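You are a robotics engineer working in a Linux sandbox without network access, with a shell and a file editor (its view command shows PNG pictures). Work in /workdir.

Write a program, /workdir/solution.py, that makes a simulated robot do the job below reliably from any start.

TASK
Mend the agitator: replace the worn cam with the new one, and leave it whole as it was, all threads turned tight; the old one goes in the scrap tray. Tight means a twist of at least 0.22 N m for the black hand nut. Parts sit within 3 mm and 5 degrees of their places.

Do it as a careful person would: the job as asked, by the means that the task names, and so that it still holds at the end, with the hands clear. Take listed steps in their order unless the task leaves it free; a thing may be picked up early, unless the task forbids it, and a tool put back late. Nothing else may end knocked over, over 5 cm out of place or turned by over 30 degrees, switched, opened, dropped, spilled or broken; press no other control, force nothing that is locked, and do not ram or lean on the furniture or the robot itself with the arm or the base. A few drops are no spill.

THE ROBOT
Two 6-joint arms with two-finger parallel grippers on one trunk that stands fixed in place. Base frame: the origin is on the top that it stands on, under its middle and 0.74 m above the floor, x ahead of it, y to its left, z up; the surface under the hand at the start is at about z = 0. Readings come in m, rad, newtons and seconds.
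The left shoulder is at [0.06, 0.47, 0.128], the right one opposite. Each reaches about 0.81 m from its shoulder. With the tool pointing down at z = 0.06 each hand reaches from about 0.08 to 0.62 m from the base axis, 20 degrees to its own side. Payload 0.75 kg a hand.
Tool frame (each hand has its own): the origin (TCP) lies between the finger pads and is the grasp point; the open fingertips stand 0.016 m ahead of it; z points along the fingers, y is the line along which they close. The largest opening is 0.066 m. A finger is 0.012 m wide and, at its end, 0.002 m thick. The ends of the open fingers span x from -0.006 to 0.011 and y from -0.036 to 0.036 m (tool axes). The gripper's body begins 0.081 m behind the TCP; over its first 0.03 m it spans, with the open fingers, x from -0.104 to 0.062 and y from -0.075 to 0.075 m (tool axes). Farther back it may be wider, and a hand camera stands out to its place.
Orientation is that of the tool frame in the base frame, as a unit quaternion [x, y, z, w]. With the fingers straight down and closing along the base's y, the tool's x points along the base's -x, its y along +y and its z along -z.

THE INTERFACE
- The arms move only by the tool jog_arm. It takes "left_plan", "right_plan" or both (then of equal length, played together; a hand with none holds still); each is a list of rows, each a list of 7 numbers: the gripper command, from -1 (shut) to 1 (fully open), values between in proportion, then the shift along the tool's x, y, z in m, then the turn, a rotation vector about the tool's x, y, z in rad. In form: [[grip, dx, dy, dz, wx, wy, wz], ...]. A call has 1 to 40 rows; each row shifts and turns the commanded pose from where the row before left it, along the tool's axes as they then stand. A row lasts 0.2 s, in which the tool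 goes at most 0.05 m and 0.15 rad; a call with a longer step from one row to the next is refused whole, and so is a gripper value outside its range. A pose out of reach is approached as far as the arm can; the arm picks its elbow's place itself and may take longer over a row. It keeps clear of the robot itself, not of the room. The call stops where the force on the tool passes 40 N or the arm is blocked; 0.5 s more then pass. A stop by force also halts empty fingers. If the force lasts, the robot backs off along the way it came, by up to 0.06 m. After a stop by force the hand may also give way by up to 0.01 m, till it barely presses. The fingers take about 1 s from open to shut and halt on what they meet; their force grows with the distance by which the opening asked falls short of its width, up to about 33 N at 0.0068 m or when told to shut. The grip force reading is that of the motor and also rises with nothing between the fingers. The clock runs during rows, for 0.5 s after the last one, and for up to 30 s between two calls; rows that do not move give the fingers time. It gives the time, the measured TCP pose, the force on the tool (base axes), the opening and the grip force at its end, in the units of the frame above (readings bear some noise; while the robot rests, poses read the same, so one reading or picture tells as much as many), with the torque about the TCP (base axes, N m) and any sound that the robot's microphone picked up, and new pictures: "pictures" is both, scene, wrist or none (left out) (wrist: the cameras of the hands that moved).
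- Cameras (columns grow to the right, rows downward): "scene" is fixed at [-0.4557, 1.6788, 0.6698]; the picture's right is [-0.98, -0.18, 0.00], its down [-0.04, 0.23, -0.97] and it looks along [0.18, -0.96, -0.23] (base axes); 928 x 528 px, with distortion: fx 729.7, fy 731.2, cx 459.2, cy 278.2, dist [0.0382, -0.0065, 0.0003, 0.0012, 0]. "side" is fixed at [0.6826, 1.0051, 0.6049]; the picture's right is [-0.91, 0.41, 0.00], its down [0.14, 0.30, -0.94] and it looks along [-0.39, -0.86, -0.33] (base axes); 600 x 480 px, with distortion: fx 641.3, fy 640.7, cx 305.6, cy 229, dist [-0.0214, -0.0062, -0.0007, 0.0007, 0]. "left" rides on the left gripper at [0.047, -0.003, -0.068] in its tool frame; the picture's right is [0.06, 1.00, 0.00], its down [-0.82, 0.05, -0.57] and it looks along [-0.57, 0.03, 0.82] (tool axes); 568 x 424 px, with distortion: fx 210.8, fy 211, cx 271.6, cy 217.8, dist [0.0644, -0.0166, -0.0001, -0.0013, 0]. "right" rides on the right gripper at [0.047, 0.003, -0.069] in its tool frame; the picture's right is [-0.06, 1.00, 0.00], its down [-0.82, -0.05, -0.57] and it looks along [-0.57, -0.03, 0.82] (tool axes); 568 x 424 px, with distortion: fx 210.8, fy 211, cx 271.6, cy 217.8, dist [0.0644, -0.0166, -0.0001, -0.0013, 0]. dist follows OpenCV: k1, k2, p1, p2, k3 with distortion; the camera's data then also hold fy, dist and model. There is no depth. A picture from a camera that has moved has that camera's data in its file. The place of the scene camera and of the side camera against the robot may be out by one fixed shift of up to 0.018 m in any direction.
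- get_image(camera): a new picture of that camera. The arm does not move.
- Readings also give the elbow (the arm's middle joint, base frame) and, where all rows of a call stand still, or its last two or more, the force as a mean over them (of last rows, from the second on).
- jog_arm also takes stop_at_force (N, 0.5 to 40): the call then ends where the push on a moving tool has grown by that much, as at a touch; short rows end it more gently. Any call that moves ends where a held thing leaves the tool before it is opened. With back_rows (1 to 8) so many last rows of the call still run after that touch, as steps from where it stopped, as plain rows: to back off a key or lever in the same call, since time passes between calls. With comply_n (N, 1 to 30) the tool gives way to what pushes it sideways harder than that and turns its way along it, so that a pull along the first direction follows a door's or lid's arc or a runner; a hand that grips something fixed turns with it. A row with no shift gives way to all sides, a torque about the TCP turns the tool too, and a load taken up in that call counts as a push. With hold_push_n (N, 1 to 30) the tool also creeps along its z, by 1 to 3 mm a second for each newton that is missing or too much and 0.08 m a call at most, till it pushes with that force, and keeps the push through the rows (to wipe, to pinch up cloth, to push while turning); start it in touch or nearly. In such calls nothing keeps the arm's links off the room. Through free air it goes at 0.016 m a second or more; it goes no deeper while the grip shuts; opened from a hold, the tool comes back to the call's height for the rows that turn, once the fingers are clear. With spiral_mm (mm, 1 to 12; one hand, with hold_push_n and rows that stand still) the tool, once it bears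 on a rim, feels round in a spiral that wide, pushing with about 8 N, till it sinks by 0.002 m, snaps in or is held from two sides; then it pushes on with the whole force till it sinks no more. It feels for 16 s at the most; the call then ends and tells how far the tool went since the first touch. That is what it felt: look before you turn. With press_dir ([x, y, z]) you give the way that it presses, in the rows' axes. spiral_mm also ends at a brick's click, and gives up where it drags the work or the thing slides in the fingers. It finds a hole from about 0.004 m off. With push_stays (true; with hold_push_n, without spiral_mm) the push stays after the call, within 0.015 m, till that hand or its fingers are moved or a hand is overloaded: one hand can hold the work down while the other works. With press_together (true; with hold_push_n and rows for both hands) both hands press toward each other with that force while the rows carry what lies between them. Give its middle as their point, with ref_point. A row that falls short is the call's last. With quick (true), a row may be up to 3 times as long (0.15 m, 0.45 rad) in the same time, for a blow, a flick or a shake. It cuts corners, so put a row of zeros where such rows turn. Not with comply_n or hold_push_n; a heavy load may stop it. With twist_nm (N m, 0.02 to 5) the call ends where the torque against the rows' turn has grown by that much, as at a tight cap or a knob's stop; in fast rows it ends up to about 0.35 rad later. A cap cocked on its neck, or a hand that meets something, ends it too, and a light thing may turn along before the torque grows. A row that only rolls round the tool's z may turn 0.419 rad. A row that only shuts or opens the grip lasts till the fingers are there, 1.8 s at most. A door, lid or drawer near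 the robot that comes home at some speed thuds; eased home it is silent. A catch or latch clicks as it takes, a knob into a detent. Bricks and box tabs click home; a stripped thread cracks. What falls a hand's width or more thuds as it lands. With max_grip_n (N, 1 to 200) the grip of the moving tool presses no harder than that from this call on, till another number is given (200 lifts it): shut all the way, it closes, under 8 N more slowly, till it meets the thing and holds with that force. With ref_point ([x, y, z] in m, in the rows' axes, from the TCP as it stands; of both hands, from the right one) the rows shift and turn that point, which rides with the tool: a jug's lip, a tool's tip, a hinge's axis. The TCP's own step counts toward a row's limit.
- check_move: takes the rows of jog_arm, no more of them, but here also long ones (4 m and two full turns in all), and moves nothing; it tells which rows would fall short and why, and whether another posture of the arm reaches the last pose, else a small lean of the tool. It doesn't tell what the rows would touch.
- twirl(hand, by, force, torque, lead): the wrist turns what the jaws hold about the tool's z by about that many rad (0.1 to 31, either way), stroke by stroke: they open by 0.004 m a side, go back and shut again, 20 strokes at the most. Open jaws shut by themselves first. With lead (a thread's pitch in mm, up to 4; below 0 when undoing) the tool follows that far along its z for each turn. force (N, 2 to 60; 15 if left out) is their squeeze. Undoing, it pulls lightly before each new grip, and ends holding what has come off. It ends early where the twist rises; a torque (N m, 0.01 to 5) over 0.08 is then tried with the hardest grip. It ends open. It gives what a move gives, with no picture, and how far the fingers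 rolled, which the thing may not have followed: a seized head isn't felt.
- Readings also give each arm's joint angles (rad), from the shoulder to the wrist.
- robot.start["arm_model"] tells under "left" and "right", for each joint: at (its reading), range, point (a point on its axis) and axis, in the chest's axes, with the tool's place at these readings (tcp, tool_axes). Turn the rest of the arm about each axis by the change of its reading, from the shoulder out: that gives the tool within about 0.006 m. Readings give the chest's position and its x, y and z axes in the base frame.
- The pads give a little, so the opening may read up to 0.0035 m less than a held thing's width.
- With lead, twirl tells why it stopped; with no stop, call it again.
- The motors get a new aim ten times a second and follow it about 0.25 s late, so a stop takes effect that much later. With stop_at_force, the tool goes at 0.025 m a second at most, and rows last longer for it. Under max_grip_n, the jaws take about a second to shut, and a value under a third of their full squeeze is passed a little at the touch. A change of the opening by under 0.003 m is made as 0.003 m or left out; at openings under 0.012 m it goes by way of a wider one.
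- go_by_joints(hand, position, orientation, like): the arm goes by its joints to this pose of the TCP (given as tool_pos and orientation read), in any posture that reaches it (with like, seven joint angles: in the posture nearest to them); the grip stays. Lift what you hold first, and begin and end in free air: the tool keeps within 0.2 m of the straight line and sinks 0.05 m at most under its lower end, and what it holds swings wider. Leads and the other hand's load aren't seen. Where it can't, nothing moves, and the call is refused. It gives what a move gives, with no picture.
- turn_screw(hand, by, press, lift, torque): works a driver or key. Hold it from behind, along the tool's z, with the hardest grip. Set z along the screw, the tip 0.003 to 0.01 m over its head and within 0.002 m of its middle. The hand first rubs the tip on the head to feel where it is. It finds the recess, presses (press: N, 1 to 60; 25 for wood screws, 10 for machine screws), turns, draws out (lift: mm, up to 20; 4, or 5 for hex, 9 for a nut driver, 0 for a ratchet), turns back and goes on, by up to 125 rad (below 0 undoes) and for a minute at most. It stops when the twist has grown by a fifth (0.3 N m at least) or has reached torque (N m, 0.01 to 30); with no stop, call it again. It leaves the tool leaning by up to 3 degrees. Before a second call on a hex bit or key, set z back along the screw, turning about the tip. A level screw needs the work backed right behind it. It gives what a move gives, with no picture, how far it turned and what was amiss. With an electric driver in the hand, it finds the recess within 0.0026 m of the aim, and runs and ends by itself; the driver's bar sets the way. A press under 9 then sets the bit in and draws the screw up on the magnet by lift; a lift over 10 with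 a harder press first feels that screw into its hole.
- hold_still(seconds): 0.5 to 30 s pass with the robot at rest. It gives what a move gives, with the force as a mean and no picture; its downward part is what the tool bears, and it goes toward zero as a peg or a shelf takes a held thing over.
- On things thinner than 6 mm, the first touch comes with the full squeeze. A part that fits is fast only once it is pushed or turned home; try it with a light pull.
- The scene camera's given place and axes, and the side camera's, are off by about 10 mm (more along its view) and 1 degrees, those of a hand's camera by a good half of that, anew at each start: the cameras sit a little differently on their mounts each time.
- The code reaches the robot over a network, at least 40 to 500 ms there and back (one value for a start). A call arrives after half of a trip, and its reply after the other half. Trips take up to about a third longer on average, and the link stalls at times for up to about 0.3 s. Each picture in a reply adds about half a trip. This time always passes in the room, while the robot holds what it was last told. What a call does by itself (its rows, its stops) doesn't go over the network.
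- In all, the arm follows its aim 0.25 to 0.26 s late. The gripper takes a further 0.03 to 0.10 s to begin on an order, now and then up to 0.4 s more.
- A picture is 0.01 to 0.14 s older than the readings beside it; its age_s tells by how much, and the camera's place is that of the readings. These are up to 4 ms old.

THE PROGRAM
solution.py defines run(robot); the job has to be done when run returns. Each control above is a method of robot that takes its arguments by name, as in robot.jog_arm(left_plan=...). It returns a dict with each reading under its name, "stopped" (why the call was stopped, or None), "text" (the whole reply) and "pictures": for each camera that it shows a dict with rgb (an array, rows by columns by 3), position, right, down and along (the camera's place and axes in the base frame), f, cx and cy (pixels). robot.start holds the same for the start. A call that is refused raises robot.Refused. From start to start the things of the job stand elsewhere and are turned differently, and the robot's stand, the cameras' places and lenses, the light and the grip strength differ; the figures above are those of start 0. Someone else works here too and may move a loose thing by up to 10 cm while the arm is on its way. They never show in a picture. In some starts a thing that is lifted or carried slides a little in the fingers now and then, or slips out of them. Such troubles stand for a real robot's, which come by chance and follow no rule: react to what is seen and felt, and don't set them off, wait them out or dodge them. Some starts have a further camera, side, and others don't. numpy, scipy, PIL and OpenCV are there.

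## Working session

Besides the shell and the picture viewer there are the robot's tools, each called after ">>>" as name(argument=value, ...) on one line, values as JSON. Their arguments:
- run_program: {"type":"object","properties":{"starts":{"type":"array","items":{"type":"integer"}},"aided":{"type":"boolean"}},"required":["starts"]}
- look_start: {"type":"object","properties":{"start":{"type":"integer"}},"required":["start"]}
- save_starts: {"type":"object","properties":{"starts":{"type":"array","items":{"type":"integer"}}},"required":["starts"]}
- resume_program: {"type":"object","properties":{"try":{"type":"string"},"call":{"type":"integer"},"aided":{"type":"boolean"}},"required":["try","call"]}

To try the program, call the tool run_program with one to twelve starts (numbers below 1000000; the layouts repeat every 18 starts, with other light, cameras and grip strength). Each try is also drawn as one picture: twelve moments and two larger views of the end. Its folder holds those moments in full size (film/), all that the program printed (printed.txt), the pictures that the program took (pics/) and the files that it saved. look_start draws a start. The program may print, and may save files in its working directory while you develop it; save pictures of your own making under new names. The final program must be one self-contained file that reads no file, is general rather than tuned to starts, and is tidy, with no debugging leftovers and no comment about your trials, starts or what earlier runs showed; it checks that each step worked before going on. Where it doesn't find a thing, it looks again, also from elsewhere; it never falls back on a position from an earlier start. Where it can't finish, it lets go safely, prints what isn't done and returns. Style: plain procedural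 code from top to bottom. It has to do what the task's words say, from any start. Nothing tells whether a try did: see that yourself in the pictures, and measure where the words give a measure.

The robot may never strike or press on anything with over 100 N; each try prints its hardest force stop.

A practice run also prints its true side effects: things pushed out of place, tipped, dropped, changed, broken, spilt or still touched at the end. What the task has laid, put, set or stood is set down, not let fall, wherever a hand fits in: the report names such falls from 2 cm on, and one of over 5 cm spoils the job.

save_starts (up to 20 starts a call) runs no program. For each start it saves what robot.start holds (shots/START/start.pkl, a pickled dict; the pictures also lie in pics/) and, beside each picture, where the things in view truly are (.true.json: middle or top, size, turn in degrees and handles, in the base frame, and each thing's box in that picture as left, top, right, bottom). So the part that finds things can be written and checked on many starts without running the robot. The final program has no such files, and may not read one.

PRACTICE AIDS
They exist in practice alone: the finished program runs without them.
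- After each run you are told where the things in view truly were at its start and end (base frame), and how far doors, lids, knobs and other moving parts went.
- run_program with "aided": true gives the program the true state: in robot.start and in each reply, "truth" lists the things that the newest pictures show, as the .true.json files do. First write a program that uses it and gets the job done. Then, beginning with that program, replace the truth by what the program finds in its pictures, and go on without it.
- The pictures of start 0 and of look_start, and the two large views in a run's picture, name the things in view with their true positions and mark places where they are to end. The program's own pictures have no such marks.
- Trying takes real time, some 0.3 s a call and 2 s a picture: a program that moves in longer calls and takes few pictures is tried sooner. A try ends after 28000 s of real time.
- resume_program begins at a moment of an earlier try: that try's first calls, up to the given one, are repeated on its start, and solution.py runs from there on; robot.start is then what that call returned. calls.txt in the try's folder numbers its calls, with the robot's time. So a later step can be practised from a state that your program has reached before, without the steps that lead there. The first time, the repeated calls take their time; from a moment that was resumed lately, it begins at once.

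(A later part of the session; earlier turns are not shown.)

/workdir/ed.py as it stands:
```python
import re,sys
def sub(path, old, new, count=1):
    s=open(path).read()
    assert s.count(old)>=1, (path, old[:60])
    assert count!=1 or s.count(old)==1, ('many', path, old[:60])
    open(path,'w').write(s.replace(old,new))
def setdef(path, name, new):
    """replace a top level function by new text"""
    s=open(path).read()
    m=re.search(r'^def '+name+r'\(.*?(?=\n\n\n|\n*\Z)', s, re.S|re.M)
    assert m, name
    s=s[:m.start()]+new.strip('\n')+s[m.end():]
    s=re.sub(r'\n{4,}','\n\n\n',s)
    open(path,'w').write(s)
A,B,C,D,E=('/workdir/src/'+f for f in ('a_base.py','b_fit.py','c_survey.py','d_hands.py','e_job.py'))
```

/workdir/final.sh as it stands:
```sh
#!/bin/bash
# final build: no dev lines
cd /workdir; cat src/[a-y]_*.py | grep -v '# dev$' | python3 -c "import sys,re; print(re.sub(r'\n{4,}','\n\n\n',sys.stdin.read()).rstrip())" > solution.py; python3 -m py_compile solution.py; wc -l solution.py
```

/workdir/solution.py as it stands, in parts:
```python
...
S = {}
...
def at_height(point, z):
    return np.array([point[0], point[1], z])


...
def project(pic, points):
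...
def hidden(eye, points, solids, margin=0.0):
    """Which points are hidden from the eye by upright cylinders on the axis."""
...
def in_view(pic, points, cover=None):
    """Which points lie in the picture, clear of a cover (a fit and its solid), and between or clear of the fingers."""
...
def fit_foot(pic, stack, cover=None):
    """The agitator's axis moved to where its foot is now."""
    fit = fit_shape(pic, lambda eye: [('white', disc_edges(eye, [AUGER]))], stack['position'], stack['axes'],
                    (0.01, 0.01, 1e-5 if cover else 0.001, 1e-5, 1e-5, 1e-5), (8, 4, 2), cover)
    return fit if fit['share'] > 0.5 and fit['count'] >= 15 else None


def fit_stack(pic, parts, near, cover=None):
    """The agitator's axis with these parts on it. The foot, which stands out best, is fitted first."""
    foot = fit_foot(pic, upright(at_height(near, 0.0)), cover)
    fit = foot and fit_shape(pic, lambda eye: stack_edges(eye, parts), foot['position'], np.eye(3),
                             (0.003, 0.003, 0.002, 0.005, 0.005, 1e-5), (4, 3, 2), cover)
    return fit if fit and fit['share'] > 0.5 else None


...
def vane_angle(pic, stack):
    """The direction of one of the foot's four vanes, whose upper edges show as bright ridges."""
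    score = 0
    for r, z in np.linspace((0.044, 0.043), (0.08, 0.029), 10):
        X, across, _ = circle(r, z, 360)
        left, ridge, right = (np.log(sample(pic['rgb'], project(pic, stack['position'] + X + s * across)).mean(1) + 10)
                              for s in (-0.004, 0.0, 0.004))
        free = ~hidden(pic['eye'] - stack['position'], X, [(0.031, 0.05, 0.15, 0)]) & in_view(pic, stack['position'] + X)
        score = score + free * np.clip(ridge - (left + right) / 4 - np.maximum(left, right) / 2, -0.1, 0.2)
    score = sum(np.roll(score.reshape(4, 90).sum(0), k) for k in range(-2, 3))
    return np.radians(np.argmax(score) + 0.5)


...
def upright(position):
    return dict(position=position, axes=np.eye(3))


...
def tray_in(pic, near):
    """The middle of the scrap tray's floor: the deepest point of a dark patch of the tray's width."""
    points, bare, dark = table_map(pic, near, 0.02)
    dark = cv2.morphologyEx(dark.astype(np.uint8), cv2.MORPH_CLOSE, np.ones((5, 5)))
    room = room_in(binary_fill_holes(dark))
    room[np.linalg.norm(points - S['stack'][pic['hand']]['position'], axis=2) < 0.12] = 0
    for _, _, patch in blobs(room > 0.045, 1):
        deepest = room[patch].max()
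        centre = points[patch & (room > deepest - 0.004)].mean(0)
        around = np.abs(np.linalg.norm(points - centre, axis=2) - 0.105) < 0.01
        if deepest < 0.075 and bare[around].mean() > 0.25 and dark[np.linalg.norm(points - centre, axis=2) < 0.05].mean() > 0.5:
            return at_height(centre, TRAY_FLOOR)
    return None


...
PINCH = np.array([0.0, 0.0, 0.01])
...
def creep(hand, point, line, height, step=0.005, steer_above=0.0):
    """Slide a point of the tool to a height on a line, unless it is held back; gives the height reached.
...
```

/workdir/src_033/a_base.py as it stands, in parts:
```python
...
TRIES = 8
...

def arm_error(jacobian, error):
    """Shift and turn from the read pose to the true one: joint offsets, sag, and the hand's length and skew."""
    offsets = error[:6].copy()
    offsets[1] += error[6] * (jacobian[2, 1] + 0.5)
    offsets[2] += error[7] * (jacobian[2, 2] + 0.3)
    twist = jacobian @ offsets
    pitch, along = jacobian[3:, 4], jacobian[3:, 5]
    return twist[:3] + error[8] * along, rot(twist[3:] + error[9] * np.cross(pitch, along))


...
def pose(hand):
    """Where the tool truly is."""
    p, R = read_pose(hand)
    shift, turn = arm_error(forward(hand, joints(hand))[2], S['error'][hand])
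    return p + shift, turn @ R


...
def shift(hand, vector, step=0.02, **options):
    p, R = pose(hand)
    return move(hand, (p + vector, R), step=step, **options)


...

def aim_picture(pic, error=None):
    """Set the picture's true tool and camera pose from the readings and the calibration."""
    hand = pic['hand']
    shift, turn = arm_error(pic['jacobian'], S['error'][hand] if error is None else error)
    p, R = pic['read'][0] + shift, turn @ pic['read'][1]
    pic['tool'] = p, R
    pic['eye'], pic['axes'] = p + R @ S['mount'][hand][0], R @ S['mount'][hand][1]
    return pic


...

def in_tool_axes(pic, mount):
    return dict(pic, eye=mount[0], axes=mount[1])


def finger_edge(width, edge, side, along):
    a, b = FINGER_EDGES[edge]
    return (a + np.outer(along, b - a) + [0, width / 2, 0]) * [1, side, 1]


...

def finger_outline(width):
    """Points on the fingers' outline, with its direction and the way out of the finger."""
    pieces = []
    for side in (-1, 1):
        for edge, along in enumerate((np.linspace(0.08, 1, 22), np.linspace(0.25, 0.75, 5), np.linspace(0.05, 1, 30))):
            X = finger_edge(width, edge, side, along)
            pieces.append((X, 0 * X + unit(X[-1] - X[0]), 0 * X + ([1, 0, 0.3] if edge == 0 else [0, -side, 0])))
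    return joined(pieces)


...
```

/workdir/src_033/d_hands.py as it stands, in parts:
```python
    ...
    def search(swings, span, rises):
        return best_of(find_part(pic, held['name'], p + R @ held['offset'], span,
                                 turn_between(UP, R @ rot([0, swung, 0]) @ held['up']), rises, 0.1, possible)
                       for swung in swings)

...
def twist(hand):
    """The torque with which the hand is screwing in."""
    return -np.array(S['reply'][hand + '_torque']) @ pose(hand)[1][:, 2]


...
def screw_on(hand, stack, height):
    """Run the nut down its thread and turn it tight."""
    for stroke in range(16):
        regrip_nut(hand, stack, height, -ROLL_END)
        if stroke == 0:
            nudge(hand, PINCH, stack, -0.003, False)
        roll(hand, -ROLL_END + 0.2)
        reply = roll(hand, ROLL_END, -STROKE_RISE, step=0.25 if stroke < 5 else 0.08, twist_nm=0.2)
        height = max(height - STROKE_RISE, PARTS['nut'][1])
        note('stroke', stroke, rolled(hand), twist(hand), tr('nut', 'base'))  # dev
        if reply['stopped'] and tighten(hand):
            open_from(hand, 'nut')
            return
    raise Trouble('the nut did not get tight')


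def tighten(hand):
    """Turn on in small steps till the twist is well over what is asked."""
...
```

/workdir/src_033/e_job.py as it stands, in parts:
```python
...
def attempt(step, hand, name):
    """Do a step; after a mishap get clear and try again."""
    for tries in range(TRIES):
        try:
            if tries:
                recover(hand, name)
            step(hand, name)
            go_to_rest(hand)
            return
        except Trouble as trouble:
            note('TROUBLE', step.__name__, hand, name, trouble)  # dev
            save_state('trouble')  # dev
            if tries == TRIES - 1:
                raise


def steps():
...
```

```bash
cd /workdir && cat > /tmp/e5.py <<'EOF'
exec(open('/workdir/ed.py').read())
def rename(path, func, old, new):
    s=open(path).read()
    m=re.search(r'^def '+func+r'\(.*?(?=\n\n\n|\n*\Z)', s, re.S|re.M)
    body=m.group(0)
    parts=re.split(r'(""".*?""")',body,flags=re.S)
    body=''.join(p if p.startswith('"""') else re.sub(r"(?<![\w'])"+old+r"(?![\w'(])",new,p) for p in parts)
    open(path,'w').write(s[:m.start()]+body+s[m.end():])
rename(A,'forward','shift','origin')
rename(A,'arm_error','twist','motion'); rename(A,'arm_error','along','ahead')
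for f in ('pose','as_read','aim_picture'): rename(A,f,'shift','offset')
rename(A,'settle','twist','turn'); rename(A,'settle','attempt','tries')
rename(A,'in_tool_axes','mount','camera')
rename(A,'finger_edge','along','shares'); rename(A,'finger_outline','along','shares')
sub(A,'''    pieces = []
    for side in (-1, 1):
        for edge, shares in enumerate((np.linspace(0.08, 1, 22), np.linspace(0.25, 0.75, 5), np.linspace(0.05, 1, 30))):
            X = finger_edge(width, edge, side, shares)
''','''    pieces = []
    for side in (-1, 1):
        for edge, shares in enumerate(((0.08, 1, 22), (0.25, 0.75, 5), (0.05, 1, 30))):
            X = finger_edge(width, edge, side, np.linspace(*shares))
''')
sub(C,'''    p, R = pose(hand)
    z = max(p[2], 0.24)''','''    p = pose(hand)[0]
    z = max(p[2], 0.24)''')
sub(E,'''            if tries == TRIES - 1:
                raise
''','''            if tries == TRIES - 1:
                raise
            print(f'Trying again because {trouble}.')
''')
sub(D,'''        if reply['stopped'] and tighten(hand):
''','''        if reply['stopped'] and tighten(hand):
            print(f'The nut is tight, at a twist of {twist(hand):.2f} N m.')
''')
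EOF
python3 /tmp/e5.py; ./final.sh; python3 lint.py | head -8; awk 'length>120 {print FILENAME": "$0}' src/[a-e]_*.py | grep -v '# dev$'; diff -r src_033 src | grep '^[<>]' | cut -c1-150
```

```text
1824 solution.py
unused top: ['run']
set_up unused {'name'}    
inspect unused {'name'}    
long lines [(743, 122), (827, 121), (1032, 128), (1182, 123), (1321, 122), (1354, 121), (1408, 121), (1712, 126), (1737, 127)]
[]
["# Three straight edges of a finger's outline, as pairs of points in tool axes, for a shut hand.", '# Round things as (radius, foot, top, bore), at their heights in the whole agitator.', '# A dog of the new cam: how far it reaches out, by the angle from its middle.', '# ---------------------------------------------------------------- small geometry', '# ---------------------------------------------------------------- the arms', '# ---------------------------------------------------------------- the hand cameras', '# ---------------------------------------------------------------- fitting round things to a picture', '# ---------------------------------------------------------------- looking round', '# ---------------------------------------------------------------- careful moves along an axis', '# ---------------------------------------------------------------- room for the hand', '# The open hand and the wrist as balls: x, y, z in tool axes, and radius. The fingertips come first.', '# ---------------------------------------------------------------- taking and leaving parts', '# ---------------------------------------------------------------- parts that have fallen', '# ---------------------------------------------------------------- the nut and the cap', '# ---------------------------------------------------------------- the helping hand', '# ----------------------------------------------------------------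 the job']
src/b_fit.py:     """The cap then shows its hole on top, and the new cam's dogs slant the other way; the rest are alike both ways up."""
src/b_fit.py:         free = ~hidden(pic['eye'] - stack['position'], X, [(0.031, 0.05, 0.15, 0)]) & in_view(pic, stack['position'] + X)
src/c_survey.py:         if deepest < 0.075 and bare[around].mean() > 0.25 and dark[np.linalg.norm(points - centre, axis=2) < 0.05].mean() > 0.5:
src/d_hands.py:     Little room costs extra, and so does reaching out behind both the place and the agitator, where the leaflet leans back.
src/d_hands.py:     """The hand's axes for taking an upright part, or None where it has no room. The new cam is taken between its dogs."""
src/d_hands.py:     """Set the held part down, as nearly upright as can be, on the first spot with room; gives the way its top points."""
src/d_hands.py:         fit = fit_foot(pic, stack, cover) if held['name'] == 'cap' else fit_stack(pic, S['on'], stack['position'], cover)
src/e_job.py:     """Turn the cam till its dogs stand midway between the vanes, as the worn ones did, and stay so under the helping hand."""
src/e_job.py:     creep(hand, PINCH, upright(at_height(pose(hand)[0] + pose(hand)[1] @ PINCH, 0.0)), max(pose(hand)[0][2], 0.24), step=0.012)
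<     turn, shift, axes, points = np.eye(3), np.zeros(3), [], []
>     turn, origin, axes, points = np.eye(3), np.zeros(3), [], []
<         axis, point = turn @ unit(model['axis'][i]), turn @ model['point'][i] + shift
>         axis, point = turn @ unit(model['axis'][i]), turn @ model['point'][i] + origin
<         turn, shift = step @ turn, step @ (shift - point) + point
>         turn, origin = step @ turn, step @ (origin - point) + point
<     tcp = turn @ model['tcp'] + shift
>     tcp = turn @ model['tcp'] + origin
<     twist = jacobian @ offsets
<     pitch, along = jacobian[3:, 4], jacobian[3:, 5]
<     return twist[:3] + error[8] * along, rot(twist[3:] + error[9] * np.cross(pitch, along))
>     motion = jacobian @ offsets
>     pitch, ahead = jacobian[3:, 4], jacobian[3:, 5]
>     return motion[:3] + error[8] * ahead, rot(motion[3:] + error[9] * np.cross(pitch, ahead))
<     shift, turn = arm_error(forward(hand, joints(hand))[2], S['error'][hand])
<     return p + shift, turn @ R
>     offset, turn = arm_error(forward(hand, joints(hand))[2], S['error'][hand])
>     return p + offset, turn @ R
<         shift, turn = arm_error(forward(hand, inverse(hand, p, R))[2], S['error'][hand])
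<         p, R = position - shift, turn.T @ axes
>         offset, turn = arm_error(forward(hand, inverse(hand, p, R))[2], S['error'][hand])
>         p, R = position - offset, turn.T @ axes
<     for attempt in range(3):
>     for tries in range(3):
<         miss, twist = position - p, rotvec(axes @ R.T)
<         note('     settle', miss * 1e3, np.degrees(twist))  # dev
<         if attempt and np.linalg.norm(miss * [1, 1, 0.4]) < 0.0012 and np.linalg.norm(twist) < 0.018:
>         miss, turn = position - p, rotvec(axes @ R.T)
>         note('     settle', miss * 1e3, np.degrees(turn))  # dev
>         if tries and np.linalg.norm(miss * [1, 1, 0.4]) < 0.0012 and np.linalg.norm(turn) < 0.018:
<         end = p0 + miss, rot(twist) @ R0
>         end = p0 + miss, rot(turn) @ R0
<         far = p1 + miss, rot(twist) @ R1
>         far = p1 + miss, rot(turn) @ R1
<     shift, turn = arm_error(pic['jacobian'], S['error'][hand] if error is None else error)
<     p, R = pic['read'][0] + shift, turn @ pic['read'][1]
>     offset, turn = arm_error(pic['jacobian'], S['error'][hand] if error is None else error)
>     p, R = pic['read'][0] + offset, turn @ pic['read'][1]
< def in_tool_axes(pic, mount):
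<     return dict(pic, eye=mount[0], axes=mount[1])
> def in_tool_axes(pic, camera):
>     return dict(pic, eye=camera[0], axes=camera[1])
< def finger_edge(width, edge, side, along):
> def finger_edge(width, edge, side, shares):
<     return (a + np.outer(along, b - a) + [0, width / 2, 0]) * [1, side, 1]
>     return (a + np.outer(shares, b - a) + [0, width / 2, 0]) * [1, side, 1]
<         for edge, along in enumerate((np.linspace(0.08, 1, 22), np.linspace(0.25, 0.75, 5), np.linspace(0.05, 1, 30))):
<             X = finger_edge(width, edge, side, along)
>         for edge, shares in enumerate(((0.08, 1, 22), (0.25, 0.75, 5), (0.05, 1, 30))):
>             X = finger_edge(width, edge, side, np.linspace(*shares))
<     p, R = pose(hand)
>     p = pose(hand)[0]
>             print(f'The nut is tight, at a twist of {twist(hand):.2f} N m.')
>             print(f'Trying again because {trouble}.')
```

```bash
cd /workdir && cat > /tmp/e6.py <<'EOF'
exec(open('/workdir/ed.py').read())
sub(B,'''"""The cap then shows its hole on top, and the new cam's dogs slant the other way; the rest are alike both ways up."""''',
 '''"""The cap then shows its hole on top, the new cam's dogs slant the other way; the rest are alike both ways up."""''')
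sub(B,'''    score = 0
    for r, z in np.linspace((0.044, 0.043), (0.08, 0.029), 10):''','''    score, foot = 0, stack['position']
    for r, z in np.linspace((0.044, 0.043), (0.08, 0.029), 10):''')
sub(B,"project(pic, stack['position'] + X + s * across)","project(pic, foot + X + s * across)")
sub(B,"free = ~hidden(pic['eye'] - stack['position'], X, [(0.031, 0.05, 0.15, 0)]) & in_view(pic, stack['position'] + X)",
 "free = ~hidden(pic['eye'] - foot, X, [(0.031, 0.05, 0.15, 0)]) & in_view(pic, foot + X)")
sub(C,'''        around = np.abs(np.linalg.norm(points - centre, axis=2) - 0.105) < 0.01
        if deepest < 0.075 and bare[around].mean() > 0.25 and dark[np.linalg.norm(points - centre, axis=2) < 0.05].mean() > 0.5:
''','''        away = np.linalg.norm(points - centre, axis=2)
        if deepest < 0.075 and bare[np.abs(away - 0.105) < 0.01].mean() > 0.25 and dark[away < 0.05].mean() > 0.5:
''')
sub(D,"Little room costs extra, and so does reaching out behind both the place and the agitator, where the leaflet leans back.",
 "Little room costs extra, and so does reaching out behind the place and the agitator, where the leaflet leans.")
sub(D,'''"""The hand's axes for taking an upright part, or None where it has no room. The new cam is taken between its dogs."""''',
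 '''"""The hand's axes for taking an upright part (the new cam between its dogs), or None where it has no room."""''')
sub(D,'''"""Set the held part down, as nearly upright as can be, on the first spot with room; gives the way its top points."""''',
 '''"""Set the held part down, as upright as can be, on the first spot with room; gives the way its top points."""''')
sub(D,'''        fit = fit_foot(pic, stack, cover) if held['name'] == 'cap' else fit_stack(pic, S['on'], stack['position'], cover)
''','''        if held['name'] == 'cap':
            fit = fit_foot(pic, stack, cover)
        else:
            fit = fit_stack(pic, S['on'], stack['position'], cover)
''')
sub(E,'''"""Turn the cam till its dogs stand midway between the vanes, as the worn ones did, and stay so under the helping hand."""''',
 '''"""Turn the cam till its dogs stand midway between the vanes, as the worn ones did, also once the auger is held."""''')
sub(E,'''    creep(hand, PINCH, upright(at_height(pose(hand)[0] + pose(hand)[1] @ PINCH, 0.0)), max(pose(hand)[0][2], 0.24), step=0.012)
''','''    p, R = pose(hand)
    creep(hand, PINCH, upright(at_height(p + R @ PINCH, 0.0)), max(p[2], 0.24), step=0.012)
''')
EOF
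python3 /tmp/e6.py; ./final.sh; python3 lint.py | head -5; cp solution.py final_034.py; df -h /workdir | tail -1
```

```text
1828 solution.py
unused top: ['run']
set_up unused {'name'}    
inspect unused {'name'}    
long lines []
[]
/dev/vda        252G   15G   68G  18% /
```

>>> run_program(starts=[212,213,214,215,216,217,218,219,220,221,222,223])

```text
start 212: the program ran to its end; ended at 829 s after 581 calls; force stops 0; side effects: none; picture: runs/034_start212/film.png
truly, at the start (base frame, m): agitator base middle [0.199, -0.01, 0.096], turned -123.0 degrees; agitator auger middle [0.199, -0.01, 0.09], turned -123.0 degrees; new cam middle [0.295, 0.285, 0.016], turned -90.0 degrees; thrust ring middle [0.199, -0.01, 0.153], turned -123.0 degrees; black hand nut middle [0.199, -0.01, 0.169], turned -123.0 degrees; blue softener cap middle [0.199, -0.01, 0.201], turned -123.0 degrees; worn cam middle [0.199, -0.01, 0.136], turned -123.0 degrees; scrap tray top [0.285, -0.279, 0.005], turned -87.0 degrees; spares tray middle [0.315, 0.24, 0.007], turned -90.0 degrees; scrap tray middle [0.285, -0.279, 0.015], turned -87.0 degrees; agitator leaflet middle [0.526, -0.024, 0.133], turned -89.0 degrees
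truly, at the end (base frame, m): agitator base middle [0.203, -0.02, 0.096], turned -121.0 degrees; agitator auger middle [0.203, -0.021, 0.09], turned -119.0 degrees; new cam middle [0.203, -0.021, 0.136], turned -122.0 degrees; thrust ring middle [0.203, -0.02, 0.153], turned -150.0 degrees; black hand nut middle [0.203, -0.02, 0.169], turned 164.0 degrees; blue softener cap middle [0.203, -0.02, 0.201], turned -122.0 degrees; worn cam middle [0.29, -0.277, 0.016], turned -155.0 degrees; scrap tray top [0.285, -0.279, 0.005], turned -87.0 degrees; scrap tray middle [0.285, -0.279, 0.015], turned -87.0 degrees; spares tray middle [0.315, 0.24, 0.007], turned -90.0 degrees
The nut is tight, at a twist of 0.60 N m.
The agitator is mended, and the worn cam lies in the scrap tray.

start 213: the program ran to its end; ended at 770 s after 574 calls; force stops 0; side effects: none; picture: runs/034_start213/film.png
truly, at the start (base frame, m): agitator base middle [0.23, -0.024, 0.096], turned -139.0 degrees; agitator auger middle [0.23, -0.024, 0.09], turned -139.0 degrees; new cam middle [0.295, 0.285, 0.016], turned -90.0 degrees; thrust ring middle [0.23, -0.024, 0.153], turned -139.0 degrees; black hand nut middle [0.23, -0.024, 0.169], turned -139.0 degrees; blue softener cap middle [0.23, -0.024, 0.201], turned -139.0 degrees; worn cam middle [0.23, -0.024, 0.136], turned -139.0 degrees; scrap tray top [0.292, -0.264, 0.005], turned -67.0 degrees; scrap tray middle [0.292, -0.264, 0.015], turned -67.0 degrees; spares tray middle [0.315, 0.24, 0.007], turned -90.0 degrees; agitator leaflet middle [0.527, -0.047, 0.133], turned -93.0 degrees
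truly, at the end (base frame, m): agitator base middle [0.234, -0.035, 0.096], turned -139.0 degrees; agitator auger middle [0.234, -0.036, 0.09], turned -137.0 degrees; new cam middle [0.234, -0.035, 0.136], turned -139.0 degrees; thrust ring middle [0.233, -0.036, 0.153], turned -144.0 degrees; black hand nut middle [0.234, -0.035, 0.169], turned 140.0 degrees; blue softener cap middle [0.234, -0.035, 0.201], turned -141.0 degrees; worn cam middle [0.291, -0.263, 0.016], turned -168.0 degrees; scrap tray top [0.292, -0.264, 0.005], turned -67.0 degrees; scrap tray middle [0.292, -0.264, 0.015], turned -67.0 degrees; spares tray middle [0.315, 0.24, 0.007], turned -90.0 degrees
The nut is tight, at a twist of 0.49 N m.
The agitator is mended, and the worn cam lies in the scrap tray.

start 214: the program ran to its end; ended at 870 s after 601 calls; force stops 0; side effects: none; picture: runs/034_start214/film.png
truly, at the start (base frame, m): agitator base middle [0.207, 0.004, 0.096], turned -108.0 degrees; agitator auger middle [0.207, 0.004, 0.09], turned -108.0 degrees; new cam middle [0.195, 0.285, 0.016], turned -90.0 degrees; thrust ring middle [0.207, 0.004, 0.153], turned -108.0 degrees; black hand nut middle [0.207, 0.004, 0.169], turned -108.0 degrees; blue softener cap middle [0.207, 0.004, 0.201], turned -108.0 degrees; worn cam middle [0.207, 0.004, 0.136], turned -108.0 degrees; scrap tray top [0.191, -0.283, 0.005], turned -77.0 degrees; agitator leaflet middle [0.442, -0.02, 0.133], turned -90.0 degrees; spares tray middle [0.215, 0.24, 0.007], turned -90.0 degrees; scrap tray middle [0.191, -0.283, 0.015], turned -77.0 degrees
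truly, at the end (base frame, m): agitator base middle [0.21, 0.007, 0.096], turned -108.0 degrees; agitator auger middle [0.21, 0.008, 0.09], turned -109.0 degrees; new cam middle [0.21, 0.008, 0.136], turned -109.0 degrees; thrust ring middle [0.21, 0.008, 0.153], turned -108.0 degrees; black hand nut middle [0.21, 0.007, 0.169], turned -164.0 degrees; blue softener cap middle [0.21, 0.007, 0.201], turned -108.0 degrees; worn cam middle [0.193, -0.283, 0.016], turned -117.0 degrees; scrap tray top [0.191, -0.283, 0.005], turned -77.0 degrees; scrap tray middle [0.191, -0.283, 0.015], turned -77.0 degrees; spares tray middle [0.215, 0.24, 0.007], turned -90.0 degrees; agitator leaflet middle [0.442, -0.02, 0.133], turned -90.0 degrees
The nut is tight, at a twist of 0.54 N m.
The agitator is mended, and the worn cam lies in the scrap tray.

start 215: the program ran to its end; ended at 763 s after 596 calls; force stops 0; side effects: none; picture: runs/034_start215/film.png
truly, at the start (base frame, m): agitator base middle [0.251, 0.017, 0.096], turned -82.0 degrees; agitator auger middle [0.251, 0.017, 0.09], turned -82.0 degrees; new cam middle [0.295, 0.285, 0.016], turned -90.0 degrees; thrust ring middle [0.251, 0.017, 0.153], turned -82.0 degrees; black hand nut middle [0.251, 0.017, 0.169], turned -82.0 degrees; blue softener cap middle [0.251, 0.017, 0.201], turned -82.0 degrees; worn cam middle [0.251, 0.017, 0.136], turned -82.0 degrees; scrap tray top [0.277, -0.258, 0.005], turned -99.0 degrees; spares tray middle [0.315, 0.24, 0.007], turned -90.0 degrees; scrap tray middle [0.277, -0.258, 0.015], turned -99.0 degrees; agitator leaflet middle [0.542, -0.018, 0.133], turned -89.0 degrees
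truly, at the end (base frame, m): agitator base middle [0.255, 0.025, 0.096], turned -83.0 degrees; agitator auger middle [0.255, 0.025, 0.09], turned -83.0 degrees; new cam middle [0.255, 0.026, 0.136], turned -87.0 degrees; thrust ring middle [0.254, 0.025, 0.153], turned -82.0 degrees; black hand nut middle [0.255, 0.025, 0.169], turned -137.0 degrees; blue softener cap middle [0.255, 0.025, 0.201], turned -82.0 degrees; worn cam middle [0.274, -0.258, 0.016], turned -102.0 degrees; scrap tray top [0.277, -0.258, 0.005], turned -99.0 degrees; scrap tray middle [0.277, -0.258, 0.015], turned -99.0 degrees; spares tray middle [0.315, 0.24, 0.007], turned -90.0 degrees
The nut is tight, at a twist of 0.75 N m.
The agitator is mended, and the worn cam lies in the scrap tray.

start 216: the program ran to its end; ended at 769 s after 592 calls; force stops 0; side effects: none; picture: runs/034_start216/film.png
truly, at the start (base frame, m): agitator base middle [0.218, -0.027, 0.096], turned -53.0 degrees; agitator auger middle [0.218, -0.027, 0.09], turned -53.0 degrees; new cam middle [0.295, 0.285, 0.016], turned -90.0 degrees; thrust ring middle [0.218, -0.027, 0.153], turned -53.0 degrees; black hand nut middle [0.218, -0.027, 0.169], turned -53.0 degrees; blue softener cap middle [0.218, -0.027, 0.201], turned -53.0 degrees; worn cam middle [0.218, -0.027, 0.136], turned -53.0 degrees; scrap tray top [0.309, -0.278, 0.005], turned -115.0 degrees; spares tray middle [0.315, 0.24, 0.007], turned -90.0 degrees; scrap tray middle [0.309, -0.278, 0.015], turned -115.0 degrees; agitator leaflet middle [0.53, -0.021, 0.133], turned -95.0 degrees
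truly, at the end (base frame, m): agitator base middle [0.221, -0.035, 0.096], turned -52.0 degrees; agitator auger middle [0.221, -0.035, 0.09], turned -52.0 degrees; new cam middle [0.221, -0.035, 0.136], turned -143.0 degrees; thrust ring middle [0.221, -0.035, 0.153], turned -83.0 degrees; black hand nut middle [0.221, -0.035, 0.169], turned -87.0 degrees; blue softener cap middle [0.221, -0.035, 0.201], turned -50.0 degrees; worn cam middle [0.317, -0.271, 0.016], turned -102.0 degrees; scrap tray top [0.308, -0.278, 0.005], turned -115.0 degrees; scrap tray middle [0.308, -0.278, 0.015], turned -115.0 degrees; spares tray middle [0.315, 0.24, 0.007], turned -90.0 degrees
The nut is tight, at a twist of 0.58 N m.
The agitator is mended, and the worn cam lies in the scrap tray.

start 217: the program ran to its end; ended at 774 s after 583 calls; force stops 0; side effects: none; picture: runs/034_start217/film.png
truly, at the start (base frame, m): agitator base middle [0.243, 0.013, 0.096], turned -105.0 degrees; agitator auger middle [0.243, 0.013, 0.09], turned -105.0 degrees; new cam middle [0.295, 0.285, 0.016], turned -90.0 degrees; thrust ring middle [0.243, 0.013, 0.153], turned -105.0 degrees; black hand nut middle [0.243, 0.013, 0.169], turned -105.0 degrees; blue softener cap middle [0.243, 0.013, 0.201], turned -105.0 degrees; worn cam middle [0.243, 0.013, 0.136], turned -105.0 degrees; scrap tray top [0.286, -0.235, 0.005], turned -90.0 degrees; spares tray middle [0.315, 0.24, 0.007], turned -90.0 degrees; scrap tray middle [0.286, -0.235, 0.015], turned -90.0 degrees; agitator leaflet middle [0.541, -0.028, 0.133], turned -91.0 degrees
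truly, at the end (base frame, m): agitator base middle [0.249, 0.018, 0.096], turned -105.0 degrees; agitator auger middle [0.249, 0.018, 0.09], turned -104.0 degrees; new cam middle [0.249, 0.018, 0.136], turned -106.0 degrees; thrust ring middle [0.249, 0.018, 0.153], turned -102.0 degrees; black hand nut middle [0.249, 0.018, 0.169], turned -144.0 degrees; blue softener cap middle [0.249, 0.018, 0.201], turned -104.0 degrees; worn cam middle [0.285, -0.235, 0.016], turned -124.0 degrees; scrap tray top [0.286, -0.235, 0.005], turned -90.0 degrees; scrap tray middle [0.286, -0.235, 0.015], turned -90.0 degrees; spares tray middle [0.315, 0.24, 0.007], turned -90.0 degrees
The nut is tight, at a twist of 0.57 N m.
The agitator is mended, and the worn cam lies in the scrap tray.

start 218: the program ran to its end; ended at 1132 s after 738 calls; force stops 0; side effects: none; picture: runs/034_start218/film.png
truly, at the start (base frame, m): agitator base middle [0.228, -0.017, 0.096], turned -127.0 degrees; agitator auger middle [0.228, -0.017, 0.09], turned -127.0 degrees; new cam middle [0.295, 0.285, 0.016], turned -90.0 degrees; thrust ring middle [0.228, -0.017, 0.153], turned -127.0 degrees; black hand nut middle [0.228, -0.017, 0.169], turned -127.0 degrees; blue softener cap middle [0.228, -0.017, 0.201], turned -127.0 degrees; worn cam middle [0.228, -0.017, 0.136], turned -127.0 degrees; scrap tray top [0.307, -0.251, 0.005], turned -83.0 degrees; scrap tray middle [0.307, -0.251, 0.015], turned -83.0 degrees; spares tray middle [0.315, 0.24, 0.007], turned -90.0 degrees; agitator leaflet middle [0.528, -0.023, 0.133], turned -93.0 degrees
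truly, at the end (base frame, m): agitator base middle [0.24, -0.024, 0.096], turned -104.0 degrees; agitator auger middle [0.24, -0.024, 0.09], turned -130.0 degrees; new cam middle [0.24, -0.024, 0.136], turned -118.0 degrees; thrust ring middle [0.24, -0.024, 0.153], turned -127.0 degrees; black hand nut middle [0.24, -0.024, 0.169], turned -63.0 degrees; blue softener cap middle [0.24, -0.024, 0.201], turned -129.0 degrees; worn cam middle [0.307, -0.25, 0.016], turned -153.0 degrees; scrap tray top [0.307, -0.251, 0.005], turned -83.0 degrees; scrap tray middle [0.307, -0.251, 0.015], turned -83.0 degrees; spares tray middle [0.315, 0.24, 0.007], turned -90.0 degrees
Trying again because the nut slipped out of the fingers.
The nut is tight, at a twist of 0.46 N m.
The agitator is mended, and the worn cam lies in the scrap tray.

start 219: the program ran to its end; ended at 901 s after 709 calls; force stops 0; side effects: none; picture: runs/034_start219/film.png
truly, at the start (base frame, m): agitator base middle [0.257, -0.001, 0.096], turned -78.0 degrees; agitator auger middle [0.257, -0.001, 0.09], turned -78.0 degrees; new cam middle [0.295, 0.285, 0.016], turned -90.0 degrees; thrust ring middle [0.257, -0.001, 0.153], turned -78.0 degrees; black hand nut middle [0.257, -0.001, 0.169], turned -78.0 degrees; blue softener cap middle [0.257, -0.001, 0.201], turned -78.0 degrees; worn cam middle [0.257, -0.001, 0.136], turned -78.0 degrees; scrap tray top [0.311, -0.236, 0.005], turned -82.0 degrees; spares tray middle [0.315, 0.24, 0.007], turned -90.0 degrees; scrap tray middle [0.311, -0.236, 0.015], turned -82.0 degrees; agitator leaflet middle [0.543, -0.047, 0.133], turned -91.0 degrees
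truly, at the end (base frame, m): agitator base middle [0.263, -0.009, 0.096], turned -77.0 degrees; agitator auger middle [0.264, -0.009, 0.09], turned -77.0 degrees; new cam middle [0.263, -0.009, 0.136], turned -76.0 degrees; thrust ring middle [0.264, -0.009, 0.153], turned -78.0 degrees; black hand nut middle [0.263, -0.009, 0.169], turned -104.0 degrees; blue softener cap middle [0.263, -0.009, 0.201], turned -78.0 degrees; worn cam middle [0.313, -0.236, 0.016], turned -103.0 degrees; scrap tray top [0.311, -0.236, 0.005], turned -82.0 degrees; scrap tray middle [0.311, -0.236, 0.015], turned -82.0 degrees; spares tray middle [0.315, 0.24, 0.007], turned -90.0 degrees
The nut is tight, at a twist of 0.52 N m.
The agitator is mended, and the worn cam lies in the scrap tray.

start 220: the program ran to its end; ended at 880 s after 644 calls; force stops 0; side effects: none; picture: runs/034_start220/film.png
truly, at the start (base frame, m): agitator base middle [0.185, -0.09, 0.096], turned -91.0 degrees; agitator auger middle [0.185, -0.09, 0.09], turned -91.0 degrees; new cam middle [0.245, 0.235, 0.016], turned -90.0 degrees; thrust ring middle [0.185, -0.09, 0.153], turned -91.0 degrees; black hand nut middle [0.185, -0.09, 0.169], turned -91.0 degrees; blue softener cap middle [0.185, -0.09, 0.201], turned -91.0 degrees; worn cam middle [0.185, -0.09, 0.136], turned -91.0 degrees; scrap tray top [0.243, -0.326, 0.005], turned -91.0 degrees; scrap tray middle [0.243, -0.326, 0.015], turned -91.0 degrees; agitator leaflet middle [0.477, -0.068, 0.133], turned -87.0 degrees; spares tray middle [0.265, 0.19, 0.007], turned -90.0 degrees
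truly, at the end (base frame, m): agitator base middle [0.187, -0.097, 0.096], turned -90.0 degrees; agitator auger middle [0.187, -0.098, 0.09], turned -88.0 degrees; new cam middle [0.187, -0.097, 0.136], turned -90.0 degrees; thrust ring middle [0.187, -0.097, 0.153], turned -121.0 degrees; black hand nut middle [0.187, -0.097, 0.169], turned -135.0 degrees; blue softener cap middle [0.187, -0.097, 0.201], turned -92.0 degrees; worn cam middle [0.244, -0.325, 0.016], turned -124.0 degrees; scrap tray top [0.243, -0.326, 0.005], turned -91.0 degrees; scrap tray middle [0.243, -0.326, 0.015], turned -91.0 degrees; spares tray middle [0.265, 0.19, 0.007], turned -90.0 degrees; agitator leaflet middle [0.477, -0.068, 0.133], turned -87.0 degrees
The nut is tight, at a twist of 0.48 N m.
The agitator is mended, and the worn cam lies in the scrap tray.

start 221: the program ran to its end; ended at 910 s after 594 calls; force stops 0; side effects: none; picture: runs/034_start221/film.png
truly, at the start (base frame, m): agitator base middle [0.18, -0.115, 0.096], turned -80.0 degrees; agitator auger middle [0.18, -0.115, 0.09], turned -80.0 degrees; new cam middle [0.245, 0.235, 0.016], turned -90.0 degrees; thrust ring middle [0.18, -0.115, 0.153], turned -80.0 degrees; black hand nut middle [0.18, -0.115, 0.169], turned -80.0 degrees; blue softener cap middle [0.18, -0.115, 0.201], turned -80.0 degrees; worn cam middle [0.18, -0.115, 0.136], turned -80.0 degrees; scrap tray top [0.263, -0.328, 0.005], turned -93.0 degrees; scrap tray middle [0.263, -0.328, 0.015], turned -93.0 degrees; agitator leaflet middle [0.479, -0.036, 0.133], turned -95.0 degrees; spares tray middle [0.265, 0.19, 0.007], turned -90.0 degrees
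truly, at the end (base frame, m): agitator base middle [0.182, -0.119, 0.096], turned -82.0 degrees; agitator auger middle [0.182, -0.119, 0.09], turned -84.0 degrees; new cam middle [0.182, -0.119, 0.136], turned -175.0 degrees; thrust ring middle [0.182, -0.118, 0.153], turned -78.0 degrees; black hand nut middle [0.182, -0.119, 0.169], turned -133.0 degrees; blue softener cap middle [0.182, -0.119, 0.201], turned -81.0 degrees; worn cam middle [0.262, -0.329, 0.016], turned -117.0 degrees; scrap tray top [0.263, -0.328, 0.005], turned -93.0 degrees; scrap tray middle [0.263, -0.328, 0.015], turned -93.0 degrees; spares tray middle [0.265, 0.19, 0.007], turned -90.0 degrees
The nut is tight, at a twist of 0.51 N m.
The agitator is mended, and the worn cam lies in the scrap tray.

start 222: the program ran to its end; ended at 976 s after 780 calls; force stops 0; side effects: none; picture: runs/034_start222/film.png
truly, at the start (base frame, m): agitator base middle [0.252, 0.007, 0.096], turned -109.0 degrees; agitator auger middle [0.252, 0.007, 0.09], turned -109.0 degrees; new cam middle [0.245, 0.285, 0.016], turned -90.0 degrees; thrust ring middle [0.252, 0.007, 0.153], turned -109.0 degrees; black hand nut middle [0.252, 0.007, 0.169], turned -109.0 degrees; blue softener cap middle [0.252, 0.007, 0.201], turned -109.0 degrees; worn cam middle [0.252, 0.007, 0.136], turned -109.0 degrees; scrap tray top [0.241, -0.277, 0.005], turned -75.0 degrees; spares tray middle [0.265, 0.24, 0.007], turned -90.0 degrees; agitator leaflet middle [0.494, -0.036, 0.133], turned -90.0 degrees; scrap tray middle [0.241, -0.277, 0.015], turned -75.0 degrees
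truly, at the end (base frame, m): agitator base middle [0.261, 0.023, 0.096], turned -107.0 degrees; agitator auger middle [0.262, 0.023, 0.09], turned -105.0 degrees; new cam middle [0.262, 0.023, 0.136], turned -110.0 degrees; thrust ring middle [0.262, 0.022, 0.153], turned -107.0 degrees; black hand nut middle [0.261, 0.023, 0.169], turned -148.0 degrees; blue softener cap middle [0.261, 0.023, 0.201], turned -31.0 degrees; worn cam middle [0.244, -0.278, 0.016], turned -125.0 degrees; scrap tray top [0.241, -0.277, 0.005], turned -75.0 degrees; scrap tray middle [0.241, -0.277, 0.015], turned -75.0 degrees; spares tray middle [0.266, 0.24, 0.007], turned -90.0 degrees
Trying again because the cap does not lie well in the fingers.
Trying again because the cap slipped out of the fingers.
The nut is tight, at a twist of 0.60 N m.
Trying again because the cap was not found.
Trying again because the cap was not found.
The agitator is mended, and the worn cam lies in the scrap tray.

start 223: the program ran to its end; ended at 755 s after 578 calls; force stops 0; side effects: none; picture: runs/034_start223/film.png
truly, at the start (base frame, m): agitator base middle [0.173, 0.008, 0.096], turned -80.0 degrees; agitator auger middle [0.173, 0.008, 0.09], turned -80.0 degrees; new cam middle [0.195, 0.285, 0.016], turned -90.0 degrees; thrust ring middle [0.173, 0.008, 0.153], turned -80.0 degrees; black hand nut middle [0.173, 0.008, 0.169], turned -80.0 degrees; blue softener cap middle [0.173, 0.008, 0.201], turned -80.0 degrees; worn cam middle [0.173, 0.008, 0.136], turned -80.0 degrees; scrap tray top [0.199, -0.243, 0.005], turned -108.0 degrees; agitator leaflet middle [0.439, -0.041, 0.133], turned -88.0 degrees; spares tray middle [0.215, 0.24, 0.007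], turned -90.0 degrees; scrap tray middle [0.199, -0.243, 0.015], turned -108.0 degrees
truly, at the end (base frame, m): agitator base middle [0.174, 0.017, 0.096], turned -79.0 degrees; agitator auger middle [0.174, 0.018, 0.09], turned -77.0 degrees; new cam middle [0.174, 0.017, 0.136], turned -168.0 degrees; thrust ring middle [0.174, 0.017, 0.153], turned -76.0 degrees; black hand nut middle [0.174, 0.017, 0.169], turned -164.0 degrees; blue softener cap middle [0.174, 0.017, 0.201], turned -77.0 degrees; worn cam middle [0.198, -0.244, 0.016], turned -97.0 degrees; scrap tray top [0.199, -0.243, 0.005], turned -108.0 degrees; scrap tray middle [0.199, -0.243, 0.015], turned -108.0 degrees; spares tray middle [0.215, 0.24, 0.007], turned -90.0 degrees; agitator leaflet middle [0.439, -0.041, 0.133], turned -88.0 degrees
The nut is tight, at a twist of 0.45 N m.
The agitator is mended, and the worn cam lies in the scrap tray.
```

```bash
cd /workdir; cmp solution.py final_034.py && echo same; ls runs/034_start218; head -5 runs/034_start218/calls.txt | cut -c1-300; grep -nE "twist|stopped|heard|left the" runs/034_start218/calls.txt | cut -c1-220 | head -60
```

```text
same
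calls.txt
film
film.png
pics
printed.txt
solution.py
1 2.5 s jog_arm
2 5.0 s jog_arm
3 7.0 s jog_arm
4 7.3 s get_image
5 9.1 s jog_arm
```

View /workdir/runs/034_start218/film.png

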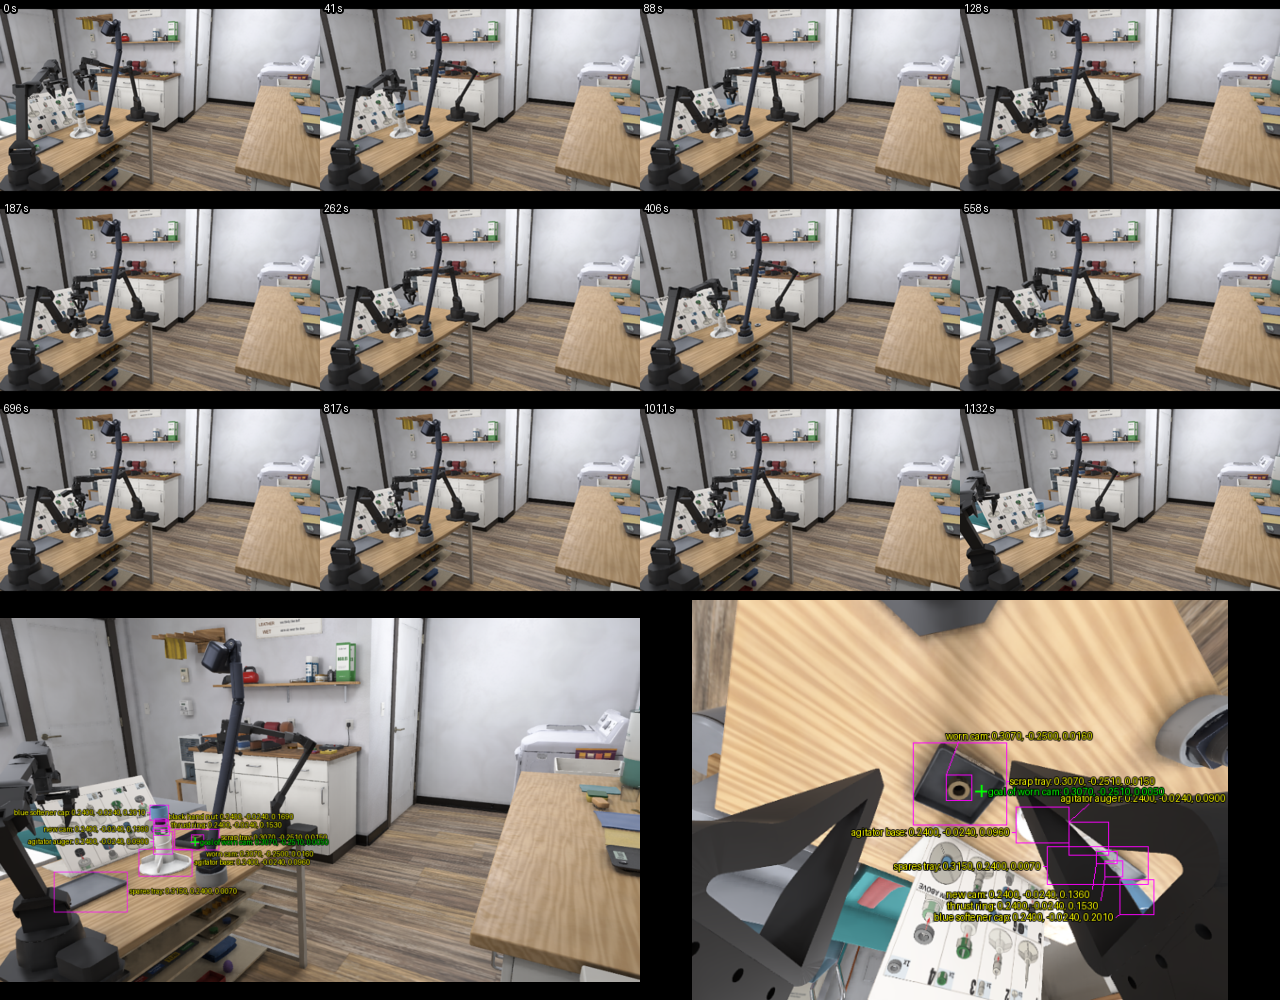

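```bash
cd /workdir && awk '$2>540 {printf "%s:%s%s ", $1,$2,($4=="jog_arm"?"":"("$4")")}' runs/034_start218/calls.txt | fold -w 4000; echo; ls runs/034_start218/pics | grep png | tail -45 | tr '\n' ' '; cat montage.py
```

```text
381:541.2 382:543.7 383:546.9 384:547.2(get_image) 385:547.8(get_image) 386:551.6 387:554.0 388:554.4(get_image) 389:557.7 390:558.0(get_image) 391:560.9 392:561.2(get_image) 393:562.7 394:563.0(get_image) 395:563.5(check_move) 396:565.6 397:567.8 398:570.0 399:570.3(get_image) 400:571.5 401:572.6 402:573.6 403:574.6 404:575.6 405:576.6 406:577.6 407:579.2 408:581.0 409:581.3(get_image) 410:584.5 411:584.7(get_image) 412:586.5 413:588.8 414:591.0 415:591.2(get_image) 416:593.9 417:594.2(get_image) 418:595.9 419:596.9 420:598.0 421:599.0 422:600.0 423:601.0 424:602.1 425:603.1 426:604.1 427:605.2 428:606.2 429:607.2 430:608.3 431:609.3 432:610.3 433:611.3 434:612.4 435:613.4 436:614.6 437:615.7 438:616.7 439:617.7 440:618.7 441:619.8 442:620.8 443:622.0 444:622.3(get_image) 445:626.1 446:628.4 447:628.7(get_image) 448:631.7 449:632.0(get_image) 450:634.8 451:635.1(get_image) 452:636.6 453:636.9(get_image) 454:637.5(check_move) 455:639.5 456:641.7 457:644.0 458:644.3(get_image) 459:645.5 460:646.5 461:647.6 462:648.6 463:649.6 464:650.6 465:651.7 466:653.5 467:655.3 468:655.6(get_image) 469:658.5 470:658.8(get_image) 471:660.7 472:662.9 473:665.1 474:665.4(get_image) 475:666.8 476:667.9 477:668.9 478:670.0 479:670.9 480:671.9 481:672.9 482:673.9 483:674.9 484:676.0 485:677.2 486:678.2 487:696.4 488:698.0 489:699.0 490:701.5 491:702.5 492:703.5 493:704.5 494:705.9 495:707.0 496:708.0 497:715.1 498:716.3 499:720.1 500:721.1 501:722.2 502:723.4 503:724.9 504:725.9 505:732.5 506:733.6 507:737.4 508:738.5 509:739.5 510:740.6 511:742.0 512:742.9 513:745.9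 514:747.7 515:748.8 516:749.8 517:750.8 518:751.8 519:752.9 520:753.9 521:755.3 522:759.3 523:762.3 524:762.6(get_image) 525:763.2(get_image) 526:767.2 527:769.4 528:769.7(get_image) 529:772.9 530:773.2(get_image) 531:775.2 532:775.5(get_image) 533:777.4 534:777.7(get_image) 535:779.1 536:781.4 537:783.5 538:785.9 539:786.1(get_image) 540:787.3 541:788.3 542:789.4 543:790.5 544:791.5 545:792.5 546:793.7 547:796.1 548:797.1 549:798.1 550:799.7 551:801.5 552:804.9 553:806.1 554:810.0 555:811.1 556:812.2 557:813.4 558:817.2 559:818.5 560:822.3 561:823.4 562:824.4 563:825.8 564:829.7 565:830.9 566:834.7 567:835.7 568:836.7 569:837.8 570:839.1 571:843.0 572:844.2 573:848.1 574:849.3 575:853.2 576:854.4 577:858.2 578:859.2 579:860.2 580:861.2 581:862.6 582:866.5 583:867.7 584:871.5 585:872.5 586:873.5 587:874.6 588:876.0 589:879.8 590:881.0 591:882.0 592:883.0 593:884.1 594:886.5 595:887.9 596:888.2(get_image) 597:889.7 598:890.0(get_image) 599:891.7 600:893.9 601:896.2 602:898.4 603:898.7(get_image) 604:900.0 605:901.0 606:902.1 607:903.1 608:904.1 609:905.1 610:906.1 611:907.1 612:908.1 613:909.1 614:910.2 615:911.2 616:912.2 617:913.3 618:914.4 619:915.7 620:917.2 621:919.6 622:920.6 623:921.6 624:923.0 625:924.0 626:925.0 627:930.4 628:931.6 629:935.5 630:936.5 631:937.5 632:938.9 633:939.9 634:945.3 635:946.5 636:950.3 637:951.3 638:952.3 639:953.4 640:954.8 641:955.7 642:961.2 643:962.5 644:966.3 645:967.8 646:968.8 647:974.2 648:975.4 649:979.2 650:980.6 651:981.7 652:987.1 653:988.3 654:992.2 655:993.2 656:994.5 657:995.4 658:1004.3 659:1011.0 660:1012.2 661:1016.2 662:1017.2 663:1018.3 664:1019.3 665:1020.7 666:1021.7 667:1030.6 668:1033.1 669:1034.1 670:1035.1 671:1036.5 672:1037.5 673:1038.4 674:1039.5 675:1040.5 676:1042.1 677:1043.4 678:1043.8(get_image) 679:1047.7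 680:1050.0 681:1050.2(get_image) 682:1053.5 683:1053.8(get_image) 684:1056.0 685:1056.3(get_image) 686:1057.8 687:1058.2(get_image) 688:1058.7(check_move) 689:1060.8 690:1063.0 691:1065.2 692:1065.5(get_image) 693:1066.9 694:1067.9 695:1068.9 696:1070.1 697:1071.1 698:1072.1 699:1073.8 700:1075.7 701:1076.0(get_image) 702:1078.5 703:1078.8(get_image) 704:1080.6 705:1082.8 706:1085.0 707:1085.4(get_image) 708:1086.7 709:1087.7 710:1088.7 711:1089.8 712:1090.7 713:1091.7 714:1092.8 715:1093.8 716:1094.8 717:1095.8 718:1096.8 719:1099.2 720:1101.6 721:1102.8 722:1103.9 723:1105.0 724:1106.0 725:1107.0 726:1108.0 727:11
09.0 728:1110.0 729:1111.0 730:1111.3(get_image) 731:1115.3 732:1117.0 733:1118.2 734:1120.6 735:1124.5(go_by_joints) 736:1127.6 737:1127.9(get_image) 738:1131.8 
411_right.png 413_right.png 414_right.png 417_left.png 429_right.png 430_right.png 433_right.png 436_right.png 438_right.png 440_right.png 445_right.png 455_right.png 457_right.png 462_right.png 464_right.png 492_right.png 495_right.png 497_right.png 499_right.png 501_right.png 506_right.png 517_right.png 519_right.png 523_right.png 575_right.png 576_right.png 579_right.png 582_right.png 584_right.png 586_right.png 591_right.png 650_right.png 652_right.png 657_right.png 735_right.png 738_right.png 740_right.png 742_right.png 744_right.png 750_right.png 759_right.png 761_right.png 765_right.png 788_right.png 796_right.png import sys,cv2,numpy as np
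def montage(files,out,cols=3,scale=1.0,crop=None,label=True):
    ims=[]
    for f in files:
        im=cv2.imread(f) if isinstance(f,str) else f
        if crop: im=im[crop[1]:crop[3],crop[0]:crop[2]]
        im=cv2.resize(im,None,fx=scale,fy=scale,interpolation=cv2.INTER_CUBIC if scale>1 else cv2.INTER_AREA)
        if label and isinstance(f,str): cv2.putText(im,f[-30:],(3,12),0,0.4,(0,255,255),1)
        ims.append(im)
    h=max(i.shape[0] for i in ims); w=max(i.shape[1] for i in ims)
    rows=(len(ims)+cols-1)//cols
    M=np.zeros((rows*h,cols*w,3),np.uint8)
    for k,i in enumerate(ims): M[k//cols*h:k//cols*h+i.shape[0],k%cols*w:k%cols*w+i.shape[1]]=i
    cv2.imwrite(out,M)
if __name__=='__main__':
    montage(sys.argv[4:],sys.argv[1],int(sys.argv[2]),float(sys.argv[3]))
```

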